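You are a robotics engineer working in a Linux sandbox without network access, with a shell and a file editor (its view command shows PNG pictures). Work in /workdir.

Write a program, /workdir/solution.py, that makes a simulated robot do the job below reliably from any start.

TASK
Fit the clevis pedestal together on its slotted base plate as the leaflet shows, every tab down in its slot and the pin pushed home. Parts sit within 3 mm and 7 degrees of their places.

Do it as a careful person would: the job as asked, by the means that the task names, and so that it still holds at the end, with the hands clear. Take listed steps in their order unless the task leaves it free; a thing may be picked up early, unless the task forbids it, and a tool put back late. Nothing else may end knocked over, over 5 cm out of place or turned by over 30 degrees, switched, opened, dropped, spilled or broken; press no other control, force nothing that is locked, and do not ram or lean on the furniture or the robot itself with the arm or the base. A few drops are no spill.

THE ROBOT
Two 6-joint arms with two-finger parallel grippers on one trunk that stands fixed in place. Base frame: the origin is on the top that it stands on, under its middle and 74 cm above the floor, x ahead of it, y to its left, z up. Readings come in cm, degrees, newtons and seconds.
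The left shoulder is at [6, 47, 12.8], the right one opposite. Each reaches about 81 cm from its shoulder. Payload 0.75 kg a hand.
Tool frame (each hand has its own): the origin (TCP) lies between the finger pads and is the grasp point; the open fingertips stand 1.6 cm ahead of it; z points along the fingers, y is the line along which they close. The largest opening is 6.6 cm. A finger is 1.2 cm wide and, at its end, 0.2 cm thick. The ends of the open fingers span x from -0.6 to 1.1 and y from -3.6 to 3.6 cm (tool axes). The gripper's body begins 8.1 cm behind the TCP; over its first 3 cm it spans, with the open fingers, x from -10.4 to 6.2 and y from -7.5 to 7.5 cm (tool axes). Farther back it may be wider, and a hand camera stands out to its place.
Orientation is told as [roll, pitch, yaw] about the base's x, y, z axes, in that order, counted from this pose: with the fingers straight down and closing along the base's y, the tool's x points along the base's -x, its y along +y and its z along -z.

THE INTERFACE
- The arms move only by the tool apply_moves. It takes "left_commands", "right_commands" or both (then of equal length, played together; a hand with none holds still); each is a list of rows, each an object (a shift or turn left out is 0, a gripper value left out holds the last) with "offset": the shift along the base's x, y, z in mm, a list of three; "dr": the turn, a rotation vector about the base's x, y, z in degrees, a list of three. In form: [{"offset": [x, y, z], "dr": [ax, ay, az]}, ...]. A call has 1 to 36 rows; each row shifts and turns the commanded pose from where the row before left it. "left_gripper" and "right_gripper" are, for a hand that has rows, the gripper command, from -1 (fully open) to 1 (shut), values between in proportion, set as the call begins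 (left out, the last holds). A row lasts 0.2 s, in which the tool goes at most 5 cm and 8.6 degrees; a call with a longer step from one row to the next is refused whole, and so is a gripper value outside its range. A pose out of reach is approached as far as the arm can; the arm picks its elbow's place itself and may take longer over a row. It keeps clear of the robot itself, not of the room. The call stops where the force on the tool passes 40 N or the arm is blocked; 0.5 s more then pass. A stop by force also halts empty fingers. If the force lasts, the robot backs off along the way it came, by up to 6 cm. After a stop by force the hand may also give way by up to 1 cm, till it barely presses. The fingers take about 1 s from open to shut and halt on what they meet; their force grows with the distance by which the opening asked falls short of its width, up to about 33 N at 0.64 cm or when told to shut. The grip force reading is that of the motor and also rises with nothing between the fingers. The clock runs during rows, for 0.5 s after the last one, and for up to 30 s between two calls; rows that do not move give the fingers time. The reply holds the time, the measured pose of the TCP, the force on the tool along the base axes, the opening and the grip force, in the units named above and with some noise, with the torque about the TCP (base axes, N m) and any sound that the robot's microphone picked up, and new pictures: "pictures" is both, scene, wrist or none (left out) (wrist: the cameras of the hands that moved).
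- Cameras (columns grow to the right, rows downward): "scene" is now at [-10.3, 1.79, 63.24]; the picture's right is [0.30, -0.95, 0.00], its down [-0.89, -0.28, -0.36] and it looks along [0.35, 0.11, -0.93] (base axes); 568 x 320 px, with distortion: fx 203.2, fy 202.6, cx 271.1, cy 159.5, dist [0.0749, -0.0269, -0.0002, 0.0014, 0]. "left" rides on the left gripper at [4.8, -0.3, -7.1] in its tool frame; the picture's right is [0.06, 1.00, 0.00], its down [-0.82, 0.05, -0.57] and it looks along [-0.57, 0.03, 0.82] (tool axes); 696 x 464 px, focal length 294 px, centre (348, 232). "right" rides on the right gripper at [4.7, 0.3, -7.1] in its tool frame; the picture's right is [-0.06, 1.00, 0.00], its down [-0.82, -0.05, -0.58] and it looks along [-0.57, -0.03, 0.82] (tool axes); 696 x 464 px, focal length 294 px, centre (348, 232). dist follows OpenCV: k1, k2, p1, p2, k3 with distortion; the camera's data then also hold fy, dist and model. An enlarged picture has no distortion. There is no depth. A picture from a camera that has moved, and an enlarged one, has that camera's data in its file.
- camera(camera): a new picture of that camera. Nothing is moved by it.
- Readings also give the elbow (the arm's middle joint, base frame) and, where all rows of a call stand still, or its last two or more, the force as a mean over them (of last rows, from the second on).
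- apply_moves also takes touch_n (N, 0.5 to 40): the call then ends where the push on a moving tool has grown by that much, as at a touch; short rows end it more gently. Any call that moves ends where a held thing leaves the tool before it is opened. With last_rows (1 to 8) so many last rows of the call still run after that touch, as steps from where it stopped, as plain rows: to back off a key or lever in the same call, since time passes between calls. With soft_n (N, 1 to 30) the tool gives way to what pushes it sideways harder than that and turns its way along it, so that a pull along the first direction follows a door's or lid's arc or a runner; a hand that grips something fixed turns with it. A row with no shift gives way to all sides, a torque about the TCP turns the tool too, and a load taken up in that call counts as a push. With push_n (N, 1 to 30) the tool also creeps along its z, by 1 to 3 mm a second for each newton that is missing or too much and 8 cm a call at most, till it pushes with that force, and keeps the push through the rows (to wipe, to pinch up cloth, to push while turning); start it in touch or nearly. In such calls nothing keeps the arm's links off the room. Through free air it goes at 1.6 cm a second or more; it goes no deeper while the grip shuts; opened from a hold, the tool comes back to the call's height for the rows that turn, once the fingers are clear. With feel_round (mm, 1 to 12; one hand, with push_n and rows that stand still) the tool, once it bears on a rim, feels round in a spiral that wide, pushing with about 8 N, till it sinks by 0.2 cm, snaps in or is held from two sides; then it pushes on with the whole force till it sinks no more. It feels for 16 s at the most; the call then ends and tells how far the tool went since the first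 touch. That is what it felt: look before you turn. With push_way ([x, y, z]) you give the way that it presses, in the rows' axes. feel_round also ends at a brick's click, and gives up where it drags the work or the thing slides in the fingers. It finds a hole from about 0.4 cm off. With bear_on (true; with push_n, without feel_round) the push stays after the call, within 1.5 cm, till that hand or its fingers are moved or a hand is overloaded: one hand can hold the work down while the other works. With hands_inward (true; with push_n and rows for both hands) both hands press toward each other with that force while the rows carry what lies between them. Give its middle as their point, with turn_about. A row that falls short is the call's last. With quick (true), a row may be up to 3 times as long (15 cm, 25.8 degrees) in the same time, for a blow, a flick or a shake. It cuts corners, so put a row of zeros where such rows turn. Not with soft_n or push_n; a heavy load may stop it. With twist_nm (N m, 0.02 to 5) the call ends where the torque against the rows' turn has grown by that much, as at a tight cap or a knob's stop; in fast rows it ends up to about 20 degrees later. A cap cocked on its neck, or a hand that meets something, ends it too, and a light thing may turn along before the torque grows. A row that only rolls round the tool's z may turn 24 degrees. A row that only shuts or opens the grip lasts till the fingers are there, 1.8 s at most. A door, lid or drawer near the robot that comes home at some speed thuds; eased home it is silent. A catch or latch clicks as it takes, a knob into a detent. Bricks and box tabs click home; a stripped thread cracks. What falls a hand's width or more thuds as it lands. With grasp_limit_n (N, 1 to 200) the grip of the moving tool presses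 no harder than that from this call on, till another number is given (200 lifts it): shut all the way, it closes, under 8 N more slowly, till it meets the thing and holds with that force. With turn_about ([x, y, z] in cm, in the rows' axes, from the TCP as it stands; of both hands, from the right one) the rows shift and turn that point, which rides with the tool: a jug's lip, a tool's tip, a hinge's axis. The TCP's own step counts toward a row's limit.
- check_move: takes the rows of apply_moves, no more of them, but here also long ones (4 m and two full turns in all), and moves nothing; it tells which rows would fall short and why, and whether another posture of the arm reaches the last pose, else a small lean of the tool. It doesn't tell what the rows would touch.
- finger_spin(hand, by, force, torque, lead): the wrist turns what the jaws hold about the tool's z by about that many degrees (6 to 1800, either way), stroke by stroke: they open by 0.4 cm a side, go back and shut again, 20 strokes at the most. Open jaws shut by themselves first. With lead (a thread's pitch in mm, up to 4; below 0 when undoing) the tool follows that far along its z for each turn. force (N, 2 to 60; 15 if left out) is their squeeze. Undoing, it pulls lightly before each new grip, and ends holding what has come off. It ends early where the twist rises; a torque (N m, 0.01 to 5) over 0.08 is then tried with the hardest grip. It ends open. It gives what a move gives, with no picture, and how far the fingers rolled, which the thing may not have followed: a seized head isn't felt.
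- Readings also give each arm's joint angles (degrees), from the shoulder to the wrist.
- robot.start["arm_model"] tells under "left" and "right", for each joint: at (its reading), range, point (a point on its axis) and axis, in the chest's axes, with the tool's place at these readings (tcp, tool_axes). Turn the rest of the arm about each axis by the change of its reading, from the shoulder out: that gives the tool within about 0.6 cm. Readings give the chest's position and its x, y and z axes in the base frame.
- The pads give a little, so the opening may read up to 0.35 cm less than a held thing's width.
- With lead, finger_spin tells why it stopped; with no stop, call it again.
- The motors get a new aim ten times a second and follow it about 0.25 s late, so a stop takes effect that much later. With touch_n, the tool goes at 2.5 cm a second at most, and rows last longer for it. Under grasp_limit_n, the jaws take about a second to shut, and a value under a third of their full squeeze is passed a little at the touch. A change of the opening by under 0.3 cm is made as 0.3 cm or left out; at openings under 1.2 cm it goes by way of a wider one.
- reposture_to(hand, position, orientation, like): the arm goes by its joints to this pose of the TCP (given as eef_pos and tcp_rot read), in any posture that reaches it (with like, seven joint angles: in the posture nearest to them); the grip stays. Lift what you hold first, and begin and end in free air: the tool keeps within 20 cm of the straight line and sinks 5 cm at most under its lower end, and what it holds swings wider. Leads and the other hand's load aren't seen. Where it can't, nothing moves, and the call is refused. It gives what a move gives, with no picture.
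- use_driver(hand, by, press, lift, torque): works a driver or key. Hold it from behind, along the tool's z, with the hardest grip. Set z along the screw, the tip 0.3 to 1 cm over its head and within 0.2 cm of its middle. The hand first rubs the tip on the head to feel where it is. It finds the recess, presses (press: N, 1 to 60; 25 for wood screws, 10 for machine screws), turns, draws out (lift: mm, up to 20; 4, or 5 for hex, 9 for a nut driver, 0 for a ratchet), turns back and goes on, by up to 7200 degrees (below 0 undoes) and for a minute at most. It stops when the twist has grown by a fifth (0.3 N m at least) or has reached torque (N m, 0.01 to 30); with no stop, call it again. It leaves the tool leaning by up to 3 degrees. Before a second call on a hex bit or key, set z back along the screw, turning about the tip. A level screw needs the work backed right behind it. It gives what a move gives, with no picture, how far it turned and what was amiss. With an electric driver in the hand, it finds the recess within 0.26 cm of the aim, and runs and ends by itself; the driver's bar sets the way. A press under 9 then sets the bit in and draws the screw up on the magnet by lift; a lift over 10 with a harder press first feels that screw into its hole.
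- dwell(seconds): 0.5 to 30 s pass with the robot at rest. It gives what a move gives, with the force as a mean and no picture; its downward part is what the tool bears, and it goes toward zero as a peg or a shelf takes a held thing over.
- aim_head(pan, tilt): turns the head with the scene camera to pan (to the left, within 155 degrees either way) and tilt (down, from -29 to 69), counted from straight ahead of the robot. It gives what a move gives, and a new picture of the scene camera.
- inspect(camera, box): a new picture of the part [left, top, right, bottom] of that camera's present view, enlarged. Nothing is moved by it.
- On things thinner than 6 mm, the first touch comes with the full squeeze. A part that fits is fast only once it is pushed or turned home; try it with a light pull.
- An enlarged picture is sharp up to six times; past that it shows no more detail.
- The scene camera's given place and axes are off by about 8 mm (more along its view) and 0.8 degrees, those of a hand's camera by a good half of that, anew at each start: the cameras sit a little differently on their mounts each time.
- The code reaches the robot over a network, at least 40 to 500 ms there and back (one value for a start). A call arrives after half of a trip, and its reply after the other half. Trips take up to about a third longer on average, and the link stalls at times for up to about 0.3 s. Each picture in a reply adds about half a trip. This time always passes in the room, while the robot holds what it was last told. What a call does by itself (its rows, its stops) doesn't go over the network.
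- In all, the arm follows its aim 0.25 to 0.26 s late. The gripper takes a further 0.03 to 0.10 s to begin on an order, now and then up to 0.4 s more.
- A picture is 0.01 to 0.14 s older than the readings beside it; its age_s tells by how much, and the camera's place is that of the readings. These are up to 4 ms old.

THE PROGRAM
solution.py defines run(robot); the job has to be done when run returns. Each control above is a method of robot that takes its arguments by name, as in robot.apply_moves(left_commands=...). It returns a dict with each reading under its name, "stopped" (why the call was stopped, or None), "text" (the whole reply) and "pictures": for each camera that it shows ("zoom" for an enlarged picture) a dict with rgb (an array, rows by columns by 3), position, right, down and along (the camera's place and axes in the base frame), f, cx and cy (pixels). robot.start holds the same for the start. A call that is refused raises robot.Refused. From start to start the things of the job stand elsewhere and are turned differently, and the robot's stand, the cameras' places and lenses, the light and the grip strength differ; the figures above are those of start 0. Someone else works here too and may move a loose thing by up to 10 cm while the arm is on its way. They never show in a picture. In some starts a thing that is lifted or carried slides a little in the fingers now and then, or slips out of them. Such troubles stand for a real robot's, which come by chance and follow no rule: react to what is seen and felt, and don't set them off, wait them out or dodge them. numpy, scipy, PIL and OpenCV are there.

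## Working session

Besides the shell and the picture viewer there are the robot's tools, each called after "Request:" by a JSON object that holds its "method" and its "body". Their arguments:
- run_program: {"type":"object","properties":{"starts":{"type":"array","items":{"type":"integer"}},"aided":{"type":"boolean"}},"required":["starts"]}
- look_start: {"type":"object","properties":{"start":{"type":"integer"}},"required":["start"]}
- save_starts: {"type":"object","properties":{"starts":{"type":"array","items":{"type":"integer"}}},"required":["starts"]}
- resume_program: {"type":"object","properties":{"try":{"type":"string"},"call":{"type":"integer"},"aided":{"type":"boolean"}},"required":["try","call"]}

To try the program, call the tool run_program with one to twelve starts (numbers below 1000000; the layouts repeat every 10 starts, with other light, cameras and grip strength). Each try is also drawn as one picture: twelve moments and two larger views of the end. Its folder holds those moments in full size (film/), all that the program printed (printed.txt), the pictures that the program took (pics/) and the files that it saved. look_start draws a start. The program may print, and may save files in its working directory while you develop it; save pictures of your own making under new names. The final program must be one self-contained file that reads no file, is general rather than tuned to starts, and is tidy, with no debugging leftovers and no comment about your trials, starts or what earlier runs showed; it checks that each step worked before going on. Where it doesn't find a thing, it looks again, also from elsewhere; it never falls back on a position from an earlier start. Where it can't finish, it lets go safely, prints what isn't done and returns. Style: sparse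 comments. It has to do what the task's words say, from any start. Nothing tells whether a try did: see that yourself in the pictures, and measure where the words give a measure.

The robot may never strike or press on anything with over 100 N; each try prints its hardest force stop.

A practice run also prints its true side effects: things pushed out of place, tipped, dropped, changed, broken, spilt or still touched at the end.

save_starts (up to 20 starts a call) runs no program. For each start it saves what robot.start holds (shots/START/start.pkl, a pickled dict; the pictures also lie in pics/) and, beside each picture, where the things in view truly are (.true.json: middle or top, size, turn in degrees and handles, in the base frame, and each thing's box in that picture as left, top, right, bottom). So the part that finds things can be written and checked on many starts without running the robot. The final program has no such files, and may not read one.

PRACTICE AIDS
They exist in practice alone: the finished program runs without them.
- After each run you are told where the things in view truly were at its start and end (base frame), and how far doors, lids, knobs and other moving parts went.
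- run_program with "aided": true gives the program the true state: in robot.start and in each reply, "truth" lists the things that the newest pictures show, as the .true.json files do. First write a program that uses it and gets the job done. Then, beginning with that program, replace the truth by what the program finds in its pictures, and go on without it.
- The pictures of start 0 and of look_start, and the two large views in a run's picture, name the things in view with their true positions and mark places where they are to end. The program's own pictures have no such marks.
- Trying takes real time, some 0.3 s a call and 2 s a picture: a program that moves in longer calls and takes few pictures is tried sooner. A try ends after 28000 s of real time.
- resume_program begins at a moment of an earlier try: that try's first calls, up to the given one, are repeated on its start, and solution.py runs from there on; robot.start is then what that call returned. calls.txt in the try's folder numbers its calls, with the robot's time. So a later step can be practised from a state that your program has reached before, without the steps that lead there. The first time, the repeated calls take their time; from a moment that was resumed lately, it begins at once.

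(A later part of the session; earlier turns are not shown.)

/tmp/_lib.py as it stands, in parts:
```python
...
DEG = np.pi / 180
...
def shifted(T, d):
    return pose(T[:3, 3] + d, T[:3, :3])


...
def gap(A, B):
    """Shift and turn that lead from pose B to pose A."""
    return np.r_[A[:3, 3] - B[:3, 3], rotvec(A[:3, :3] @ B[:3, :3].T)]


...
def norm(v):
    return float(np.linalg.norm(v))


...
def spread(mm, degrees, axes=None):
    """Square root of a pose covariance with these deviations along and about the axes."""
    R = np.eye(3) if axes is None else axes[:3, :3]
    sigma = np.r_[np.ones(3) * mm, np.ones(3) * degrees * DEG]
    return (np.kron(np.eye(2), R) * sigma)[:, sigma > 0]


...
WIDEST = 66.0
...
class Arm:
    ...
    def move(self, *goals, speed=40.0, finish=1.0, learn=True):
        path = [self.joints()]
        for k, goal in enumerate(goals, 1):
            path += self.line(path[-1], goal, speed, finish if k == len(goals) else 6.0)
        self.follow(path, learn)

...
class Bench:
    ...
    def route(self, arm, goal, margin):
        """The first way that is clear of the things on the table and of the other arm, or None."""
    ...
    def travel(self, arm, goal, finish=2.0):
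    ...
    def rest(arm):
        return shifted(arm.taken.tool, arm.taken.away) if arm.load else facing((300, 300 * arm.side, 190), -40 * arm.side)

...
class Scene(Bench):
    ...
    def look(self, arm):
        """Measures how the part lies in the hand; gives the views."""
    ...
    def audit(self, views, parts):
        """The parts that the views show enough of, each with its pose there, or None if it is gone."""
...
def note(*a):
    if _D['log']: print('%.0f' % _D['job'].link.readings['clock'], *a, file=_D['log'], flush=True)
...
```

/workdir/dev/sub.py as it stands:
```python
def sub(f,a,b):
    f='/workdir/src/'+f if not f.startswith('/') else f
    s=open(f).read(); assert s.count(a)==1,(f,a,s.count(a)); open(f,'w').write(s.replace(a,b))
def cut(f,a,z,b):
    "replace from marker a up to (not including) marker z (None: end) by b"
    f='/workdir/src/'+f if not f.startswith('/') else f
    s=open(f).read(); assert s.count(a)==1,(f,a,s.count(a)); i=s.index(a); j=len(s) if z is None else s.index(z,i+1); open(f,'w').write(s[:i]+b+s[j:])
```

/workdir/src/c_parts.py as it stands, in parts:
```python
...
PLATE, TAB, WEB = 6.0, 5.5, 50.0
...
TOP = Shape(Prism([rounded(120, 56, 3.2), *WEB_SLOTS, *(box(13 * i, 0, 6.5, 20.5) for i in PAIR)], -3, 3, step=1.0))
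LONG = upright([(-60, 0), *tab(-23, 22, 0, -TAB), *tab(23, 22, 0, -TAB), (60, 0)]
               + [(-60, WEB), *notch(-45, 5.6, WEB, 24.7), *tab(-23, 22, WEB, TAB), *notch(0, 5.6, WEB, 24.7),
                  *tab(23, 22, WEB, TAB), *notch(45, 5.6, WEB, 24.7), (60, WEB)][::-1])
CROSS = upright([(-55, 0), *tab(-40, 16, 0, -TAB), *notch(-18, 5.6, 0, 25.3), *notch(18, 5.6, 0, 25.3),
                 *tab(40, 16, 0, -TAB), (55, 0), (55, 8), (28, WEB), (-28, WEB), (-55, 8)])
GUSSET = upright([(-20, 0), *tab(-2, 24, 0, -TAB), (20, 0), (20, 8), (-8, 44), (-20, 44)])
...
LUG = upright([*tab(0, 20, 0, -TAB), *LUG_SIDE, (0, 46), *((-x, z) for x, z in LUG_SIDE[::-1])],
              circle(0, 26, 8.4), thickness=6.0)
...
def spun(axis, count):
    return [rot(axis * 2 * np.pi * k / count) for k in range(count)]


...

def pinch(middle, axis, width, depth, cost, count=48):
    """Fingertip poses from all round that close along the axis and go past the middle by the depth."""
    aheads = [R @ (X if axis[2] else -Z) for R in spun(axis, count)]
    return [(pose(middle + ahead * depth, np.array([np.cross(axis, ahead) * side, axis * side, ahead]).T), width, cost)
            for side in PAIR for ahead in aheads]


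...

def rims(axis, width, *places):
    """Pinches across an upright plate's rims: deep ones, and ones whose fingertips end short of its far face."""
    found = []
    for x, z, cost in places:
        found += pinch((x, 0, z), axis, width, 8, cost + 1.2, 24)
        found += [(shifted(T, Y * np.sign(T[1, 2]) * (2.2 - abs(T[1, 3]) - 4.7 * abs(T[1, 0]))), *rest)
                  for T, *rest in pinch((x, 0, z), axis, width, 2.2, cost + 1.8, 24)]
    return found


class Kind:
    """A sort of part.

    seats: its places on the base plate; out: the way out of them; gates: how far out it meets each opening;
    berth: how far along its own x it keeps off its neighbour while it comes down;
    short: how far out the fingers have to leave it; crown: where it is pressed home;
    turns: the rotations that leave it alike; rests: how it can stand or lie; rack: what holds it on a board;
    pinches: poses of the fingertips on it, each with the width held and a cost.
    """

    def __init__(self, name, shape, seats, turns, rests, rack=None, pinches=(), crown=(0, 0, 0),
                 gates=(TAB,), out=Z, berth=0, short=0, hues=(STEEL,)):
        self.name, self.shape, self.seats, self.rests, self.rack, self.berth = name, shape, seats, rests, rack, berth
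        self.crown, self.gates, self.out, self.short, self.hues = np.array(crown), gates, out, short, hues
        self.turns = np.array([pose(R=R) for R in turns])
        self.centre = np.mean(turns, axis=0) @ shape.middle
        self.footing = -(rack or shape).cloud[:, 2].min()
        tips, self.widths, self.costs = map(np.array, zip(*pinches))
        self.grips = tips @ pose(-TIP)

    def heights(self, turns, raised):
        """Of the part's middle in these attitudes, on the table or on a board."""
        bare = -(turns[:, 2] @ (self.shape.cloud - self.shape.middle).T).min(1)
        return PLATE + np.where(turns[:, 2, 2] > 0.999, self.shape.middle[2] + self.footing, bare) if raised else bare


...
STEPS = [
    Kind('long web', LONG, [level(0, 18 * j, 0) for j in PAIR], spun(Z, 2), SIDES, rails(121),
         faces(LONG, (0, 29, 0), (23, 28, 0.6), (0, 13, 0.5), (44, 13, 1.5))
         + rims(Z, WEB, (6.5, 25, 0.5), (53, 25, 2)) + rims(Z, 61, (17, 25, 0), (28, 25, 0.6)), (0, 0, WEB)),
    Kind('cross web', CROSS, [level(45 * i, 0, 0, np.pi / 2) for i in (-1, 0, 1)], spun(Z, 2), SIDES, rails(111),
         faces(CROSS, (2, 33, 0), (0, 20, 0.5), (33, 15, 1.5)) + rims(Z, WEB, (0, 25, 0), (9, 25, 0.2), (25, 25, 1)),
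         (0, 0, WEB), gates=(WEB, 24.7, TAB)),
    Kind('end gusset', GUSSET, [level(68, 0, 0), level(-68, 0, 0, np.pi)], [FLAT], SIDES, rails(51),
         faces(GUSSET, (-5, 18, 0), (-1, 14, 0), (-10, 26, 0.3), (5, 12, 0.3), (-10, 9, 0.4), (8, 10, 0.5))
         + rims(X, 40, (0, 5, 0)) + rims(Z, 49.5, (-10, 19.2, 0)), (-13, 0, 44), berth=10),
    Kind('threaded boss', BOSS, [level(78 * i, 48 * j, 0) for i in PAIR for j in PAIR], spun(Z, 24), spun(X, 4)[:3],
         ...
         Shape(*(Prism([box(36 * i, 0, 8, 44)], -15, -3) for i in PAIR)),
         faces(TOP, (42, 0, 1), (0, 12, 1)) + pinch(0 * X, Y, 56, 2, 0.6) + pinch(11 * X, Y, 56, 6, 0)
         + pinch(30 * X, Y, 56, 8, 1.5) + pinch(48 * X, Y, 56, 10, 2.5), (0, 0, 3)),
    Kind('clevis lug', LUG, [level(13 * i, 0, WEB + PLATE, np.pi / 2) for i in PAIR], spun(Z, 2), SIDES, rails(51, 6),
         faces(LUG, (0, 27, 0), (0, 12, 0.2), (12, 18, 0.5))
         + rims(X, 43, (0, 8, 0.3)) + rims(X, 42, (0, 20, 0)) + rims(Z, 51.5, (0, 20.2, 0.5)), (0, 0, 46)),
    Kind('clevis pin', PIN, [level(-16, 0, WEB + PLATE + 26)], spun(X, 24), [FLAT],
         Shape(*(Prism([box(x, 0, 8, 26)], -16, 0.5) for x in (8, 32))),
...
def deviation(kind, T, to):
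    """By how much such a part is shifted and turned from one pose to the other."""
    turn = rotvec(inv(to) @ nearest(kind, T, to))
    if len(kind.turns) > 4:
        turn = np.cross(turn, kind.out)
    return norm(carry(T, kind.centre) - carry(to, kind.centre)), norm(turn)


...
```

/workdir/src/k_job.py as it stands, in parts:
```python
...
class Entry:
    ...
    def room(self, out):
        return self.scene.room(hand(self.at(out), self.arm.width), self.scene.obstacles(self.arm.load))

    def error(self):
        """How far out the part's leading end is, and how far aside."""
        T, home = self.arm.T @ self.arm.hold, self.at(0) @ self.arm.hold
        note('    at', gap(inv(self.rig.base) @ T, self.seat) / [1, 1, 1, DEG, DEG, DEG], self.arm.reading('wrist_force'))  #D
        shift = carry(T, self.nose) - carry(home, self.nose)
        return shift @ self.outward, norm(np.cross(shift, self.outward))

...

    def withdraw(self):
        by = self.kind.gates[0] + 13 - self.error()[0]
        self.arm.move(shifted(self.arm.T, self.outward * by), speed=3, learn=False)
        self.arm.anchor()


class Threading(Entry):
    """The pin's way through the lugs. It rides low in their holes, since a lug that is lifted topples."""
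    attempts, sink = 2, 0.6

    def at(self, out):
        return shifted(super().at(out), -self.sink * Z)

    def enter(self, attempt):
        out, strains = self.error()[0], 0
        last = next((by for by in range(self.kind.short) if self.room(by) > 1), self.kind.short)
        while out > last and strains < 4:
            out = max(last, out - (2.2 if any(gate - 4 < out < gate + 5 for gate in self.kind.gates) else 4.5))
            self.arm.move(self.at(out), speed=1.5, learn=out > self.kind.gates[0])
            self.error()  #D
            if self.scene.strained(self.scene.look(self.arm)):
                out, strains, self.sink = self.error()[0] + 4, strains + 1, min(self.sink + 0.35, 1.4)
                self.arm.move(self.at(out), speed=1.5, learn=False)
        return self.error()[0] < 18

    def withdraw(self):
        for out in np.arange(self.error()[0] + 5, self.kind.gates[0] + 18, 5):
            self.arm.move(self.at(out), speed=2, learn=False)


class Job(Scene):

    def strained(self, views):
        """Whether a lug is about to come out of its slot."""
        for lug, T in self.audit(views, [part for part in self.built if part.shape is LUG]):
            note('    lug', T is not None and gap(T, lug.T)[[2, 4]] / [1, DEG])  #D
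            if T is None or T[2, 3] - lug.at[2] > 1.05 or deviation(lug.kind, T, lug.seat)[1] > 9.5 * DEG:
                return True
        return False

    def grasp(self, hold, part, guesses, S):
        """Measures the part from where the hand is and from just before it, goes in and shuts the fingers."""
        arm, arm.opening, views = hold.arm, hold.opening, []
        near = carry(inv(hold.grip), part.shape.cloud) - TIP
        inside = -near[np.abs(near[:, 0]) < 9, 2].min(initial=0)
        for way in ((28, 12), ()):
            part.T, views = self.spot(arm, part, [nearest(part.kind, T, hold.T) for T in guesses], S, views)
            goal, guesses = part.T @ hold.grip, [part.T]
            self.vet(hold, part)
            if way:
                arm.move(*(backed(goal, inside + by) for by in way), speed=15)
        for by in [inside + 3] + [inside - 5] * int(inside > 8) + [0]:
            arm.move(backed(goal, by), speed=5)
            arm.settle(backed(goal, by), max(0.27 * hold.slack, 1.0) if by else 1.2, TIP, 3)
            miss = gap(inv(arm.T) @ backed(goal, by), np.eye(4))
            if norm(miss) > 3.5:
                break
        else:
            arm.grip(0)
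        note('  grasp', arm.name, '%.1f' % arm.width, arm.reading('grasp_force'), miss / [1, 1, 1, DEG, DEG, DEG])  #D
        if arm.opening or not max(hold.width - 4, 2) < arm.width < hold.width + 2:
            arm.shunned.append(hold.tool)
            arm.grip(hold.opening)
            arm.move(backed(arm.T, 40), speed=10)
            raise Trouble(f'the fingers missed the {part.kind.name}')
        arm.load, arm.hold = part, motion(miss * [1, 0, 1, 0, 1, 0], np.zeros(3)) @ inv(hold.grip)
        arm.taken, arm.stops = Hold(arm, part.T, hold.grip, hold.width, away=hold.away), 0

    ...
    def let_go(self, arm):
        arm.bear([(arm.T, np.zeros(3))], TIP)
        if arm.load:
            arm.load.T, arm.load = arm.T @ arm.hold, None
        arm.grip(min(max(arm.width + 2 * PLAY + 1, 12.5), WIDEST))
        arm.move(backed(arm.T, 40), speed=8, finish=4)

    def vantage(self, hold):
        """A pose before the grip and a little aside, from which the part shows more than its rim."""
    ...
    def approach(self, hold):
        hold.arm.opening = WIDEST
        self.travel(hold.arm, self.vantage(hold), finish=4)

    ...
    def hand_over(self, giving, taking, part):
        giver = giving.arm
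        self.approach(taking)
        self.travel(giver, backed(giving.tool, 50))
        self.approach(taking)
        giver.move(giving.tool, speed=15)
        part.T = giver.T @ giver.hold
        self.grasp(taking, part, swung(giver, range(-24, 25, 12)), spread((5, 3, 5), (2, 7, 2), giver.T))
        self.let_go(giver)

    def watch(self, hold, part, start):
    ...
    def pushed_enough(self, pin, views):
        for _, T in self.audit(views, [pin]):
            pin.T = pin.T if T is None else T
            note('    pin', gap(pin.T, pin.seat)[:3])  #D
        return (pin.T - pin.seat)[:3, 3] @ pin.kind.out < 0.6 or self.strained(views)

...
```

View /tmp/a.png

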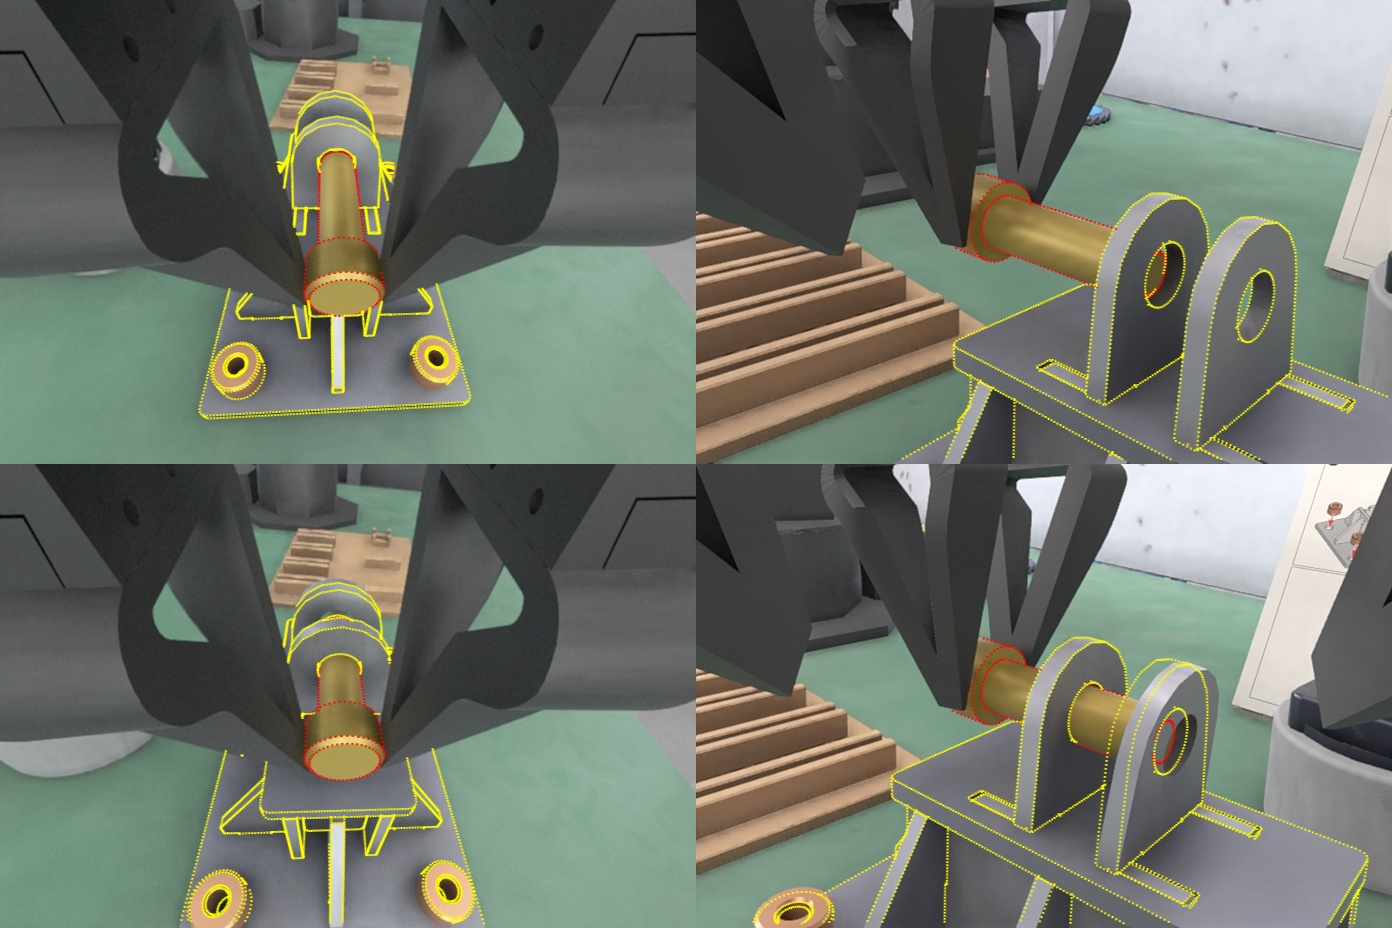

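```bash
cd /workdir && sed -n 1,44p src/b_shape.py && python - <<'EOF'
exec(open('/workdir/dev/sub.py').read())
cut('k_job.py','class Threading(Entry):','    def withdraw(self):\n        for out in np','''class Threading(Entry):
    """The pin's way through the lugs, which stand loose.

    Its tip meets each hole a little high, as it would push the lug over by the lower rim;
    then it rides low, as a lug that is lifted cocks on it.
    """
    attempts, rise = 2, 0.2

    def entering(self, out):
        return any(gate - 4.5 < out < gate + 7 for gate in self.kind.gates)

    def at(self, out):
        riding = out < self.kind.gates[0] and not self.entering(out)
        return shifted(super().at(out), Z * min(self.rise - 0.7, -0.3) if riding else Z * self.rise)

    def enter(self, attempt):
        out, strains, going = self.error()[0], 0, True
        last = next((by for by in range(self.kind.short) if self.room(by) > 1), self.kind.short)
        while (out > last or not going) and strains < 5:
            out = max(last, out - (2.0 if self.entering(out) else 4.5) * going)
            self.arm.move(self.at(out), speed=1.5, learn=out > self.kind.gates[0])
            self.error()  #D
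            tilts, lifts = self.scene.strain(self.scene.look(self.arm))
            depths = np.array(self.kind.gates) - self.error()[0] - 17.6 * np.tan(tilts)
            going = not ((tilts > 2.5 * DEG) & (np.abs(depths) < 3.2)).any() or self.rise > 0.9 or lifts.max() > 0.4
            self.rise += 0.4 * (not going) - 0.4 * (lifts.max() > 0.4 and self.rise > -0.5)
            if tilts.max() > 9.5 * DEG or lifts.max() > 0.7:
                out, strains = self.error()[0] + 4, strains + 1
                self.arm.move(self.at(out), speed=1.5, learn=False)
        return self.error()[0] < 18

''')
cut('k_job.py','    def strained(self, views):','    def grasp(self','''    def strain(self, views):
        """For each lug in the pin's order: how far it is tilted, and how far it is lifted off its foot."""
        found = np.zeros((2, 2))
        for lug, T in self.audit(views, [part for part in self.built if part.shape is LUG]):
            note('    lug', T is not None and gap(T, lug.T)[[2, 4]] / [1, DEG])  #D
            tilt = 20 * DEG if T is None else deviation(lug.kind, T, lug.seat)[1]
            found[:, int(lug.seat[0, 3] > 0)] = tilt, 0 if T is None else T[2, 3] - lug.at[2] - 3 * np.sin(tilt)
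        return found

''')
sub('k_job.py','''@ pin.kind.out < 0.6 or self.strained(views)''','''@ pin.kind.out < 0.6 or (self.strain(views).T > (9.5 * DEG, 0.9)).any()''')
sub('k_job.py','''        giver = giving.arm
        self.approach(taking)
''','''        giver = giving.arm
        if self.route(taking.arm, self.vantage(taking), 14):
            self.approach(taking)
''')
sub('k_job.py','''spread((5, 3, 5), (2, 7, 2), giver.T))
        self.let_go(giver)
''','''spread((5, 3, 5), (3, 7, 3), giver.T))
        self.let_go(giver)
        self.travel(giver, self.rest(giver), finish=6)
''')
cut('c_parts.py','def rims(axis, width, *places):','class Kind:','''def rims(shape):
    """Pinches across a plate wherever its outline gives flat fingertips a steady hold: deep, or short of its far face."""
    plate, = shape.solids
    normal, corners, found = np.abs(plate.axes[:, 2]), plate.loops[0] @ plate.axes[:, :2].T, []
    outline = np.vstack([np.linspace(a, b, int(4 * norm(b - a)) + 2) for a, b in zip(corners, np.roll(corners, 1, 0))])
    for R, lever in product(spun(normal, 48)[:24], range(-54, 55, 3)):
        axis, across = R @ X, R @ np.cross(normal, X)
        along, aside = outline @ axis, np.abs((outline - shape.middle) @ across - lever)
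        narrow, wide = along[aside < 2], along[aside < 6]
        if len(narrow) and max(20, np.ptp(wide) - 0.7) < np.ptp(narrow) < WIDEST - 4:
            pointed = sum((np.abs(wide - end) < 0.4).sum() < 16 for end in (wide.min(), wide.max()))
            middle = axis * (wide.min() + wide.max()) / 2 + across * (shape.middle @ across + lever)
            for T, *rest, cost in pinch(middle, axis, np.ptp(wide), 0, 1.2 + abs(lever) / 26 + 0.5 * pointed, 18, normal):
                steep, slant = normal @ T[:3, 2], normal @ T[:3, 0]
                found += [(shifted(T, 8 * T[:3, 2]), *rest, cost),
                          (shifted(T, normal * np.sign(steep) * (2.2 - 4.7 * abs(slant))), *rest, cost + 0.6)]
    return found


''')
sub('c_parts.py','''def pinch(middle, axis, width, depth, cost, count=48):
    """Fingertip poses from all round that close along the axis and go past the middle by the depth."""
    aheads = [R @ (X if axis[2] else -Z) for R in spun(axis, count)]
''','''def pinch(middle, axis, width, depth, cost, count=48, first=None):
    """Fingertip poses from all round that close along the axis and go past the middle by the depth."""
    first = (X if axis[2] else -Z) if first is None else first
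    aheads = [R @ first for R in spun(axis, count)]
''')
sub('c_parts.py','''
         + rims(Z, WEB, (6.5, 25, 0.5), (53, 25, 2)) + rims(Z, 61, (17, 25, 0), (28, 25, 0.6)), (0, 0, WEB)),''',''' + rims(LONG), (0, 0, WEB)),''')
sub('c_parts.py',''' + rims(Z, WEB, (0, 25, 0), (9, 25, 0.2), (25, 25, 1)),
         (0, 0, WEB), gates''',''' + rims(CROSS), (0, 0, WEB), gates''')
sub('c_parts.py','''rims(X, 40, (0, 5, 0)) + rims(Z, 49.5, (-10, 19.2, 0))''','rims(GUSSET)')
sub('c_parts.py','''
         + rims(X, 43, (0, 8, 0.3)) + rims(X, 42, (0, 20, 0)) + rims(Z, 51.5, (0, 20.2, 0.5)), (0, 0, 46)),''',''' + rims(LUG), (0, 0, 46)),''')
sub('c_parts.py','''pinch(11 * X, Y, 56, 6, 0)
         + pinch(30 * X, Y, 56, 8, 1.5) + pinch(48 * X, Y, 56, 10, 2.5), (0, 0, 3)),''','''pinch(11 * X, Y, 56, 6, 0) + rims(TOP),
         (0, 0, 3)),''')
EOF
time python - <<'EOF'
exec(open('/workdir/dev/lib.py').read())
for k in STEPS: print(k.name,len(k.grips))
for sh in (LONG,CROSS,GUSSET,LUG,TOP):
    r=rims(sh)[1::72]
    n=np.abs(sh.solids[0].axes[:,2])
    print(len(r),' '.join('%.0f°(%.0f,%.0f)w%.0f/%.1f'%(np.arctan2(T[:3,1]@np.cross(n,X),T[0,1])/DEG%180,T[0,3],T[2 if n[1] else 1,3],w,c) for T,w,c in r)[:900])
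EOF
```

```text
# ---------------------------------------------------------------- shapes

FLAT = np.eye(3)
UPRIGHT = np.array([X, Z, -Y]).T
LENGTHWISE = np.array([Y, Z, X]).T


def pieces(length, step):
    n = max(1, round(length / step))
    return [((i + 0.5) / n, length / n) for i in range(n)]


def thinned(points, cell):
    return points[np.unique(np.floor(points / cell), axis=0, return_index=True)[1]]


class Section:
    """A solid that is given by a plane outline with holes."""
    CELL = 0.2

    def __init__(self, loops, axes, step):
        self.loops = []
        for k, loop in enumerate(np.array(loop, float) for loop in loops):
            area = cv2.contourArea(loop.astype(np.float32), oriented=True)
            self.loops.append(loop if (area > 0) == (k == 0) else loop[::-1])
        self.axes, self.step, self.corner = axes, step, self.loops[0].min(0) - self.CELL
        mask = np.zeros(np.ceil(np.ptp(self.loops[0], axis=0) / self.CELL).astype(int)[::-1] + 3, np.uint8)
        for k, loop in enumerate(self.loops):
            corners = np.round((loop - self.corner) / self.CELL * 16).astype(np.int32)
            cv2.fillPoly(mask, [corners], int(k == 0), shift=4)
        self.solid = cv2.erode(mask, np.ones((3, 3), np.uint8), iterations=2).astype(bool)

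    def corners(self):
        """Each corner with the side after it and the direction of the side before it."""
        for loop in self.loops:
            sides = np.roll(loop, -1, 0) - loop
            yield from zip(loop, sides, unit(np.roll(sides, 1, 0)))

    def edges(self):
        """Rows of point, tangent, both faces' normals, length and kind (0 convex, 1 concave, 2 smooth)."""
        rows = np.array(list(self.rows()))
        rows[:, :12] = (rows[:, :12].reshape(-1, 4, 3) @ self.axes.T).reshape(-1, 12)
        return rows
Traceback (most recent call last):
  File "<stdin>", line 1, in <module>
  File "<string>", line 4, in <module>
  File "/tmp/_lib.py", line 459, in <module>
    faces(LONG, (0, 29, 0), (23, 28, 0.6), (0, 13, 0.5), (44, 13, 1.5)) + rims(LONG), (0, 0, WEB)),
                                                                          ~~~~^^^^^^
  File "/tmp/_lib.py", line 417, in rims
    if len(narrow) and max(20, np.ptp(wide) - 0.7) < np.ptp(narrow) < WIDEST - 4:
                                                                      ^^^^^^
NameError: name 'WIDEST' is not defined. Did you mean: 'SIDES'?

real	0m1.134s
user	0m1.138s
sys	0m0.086s
```

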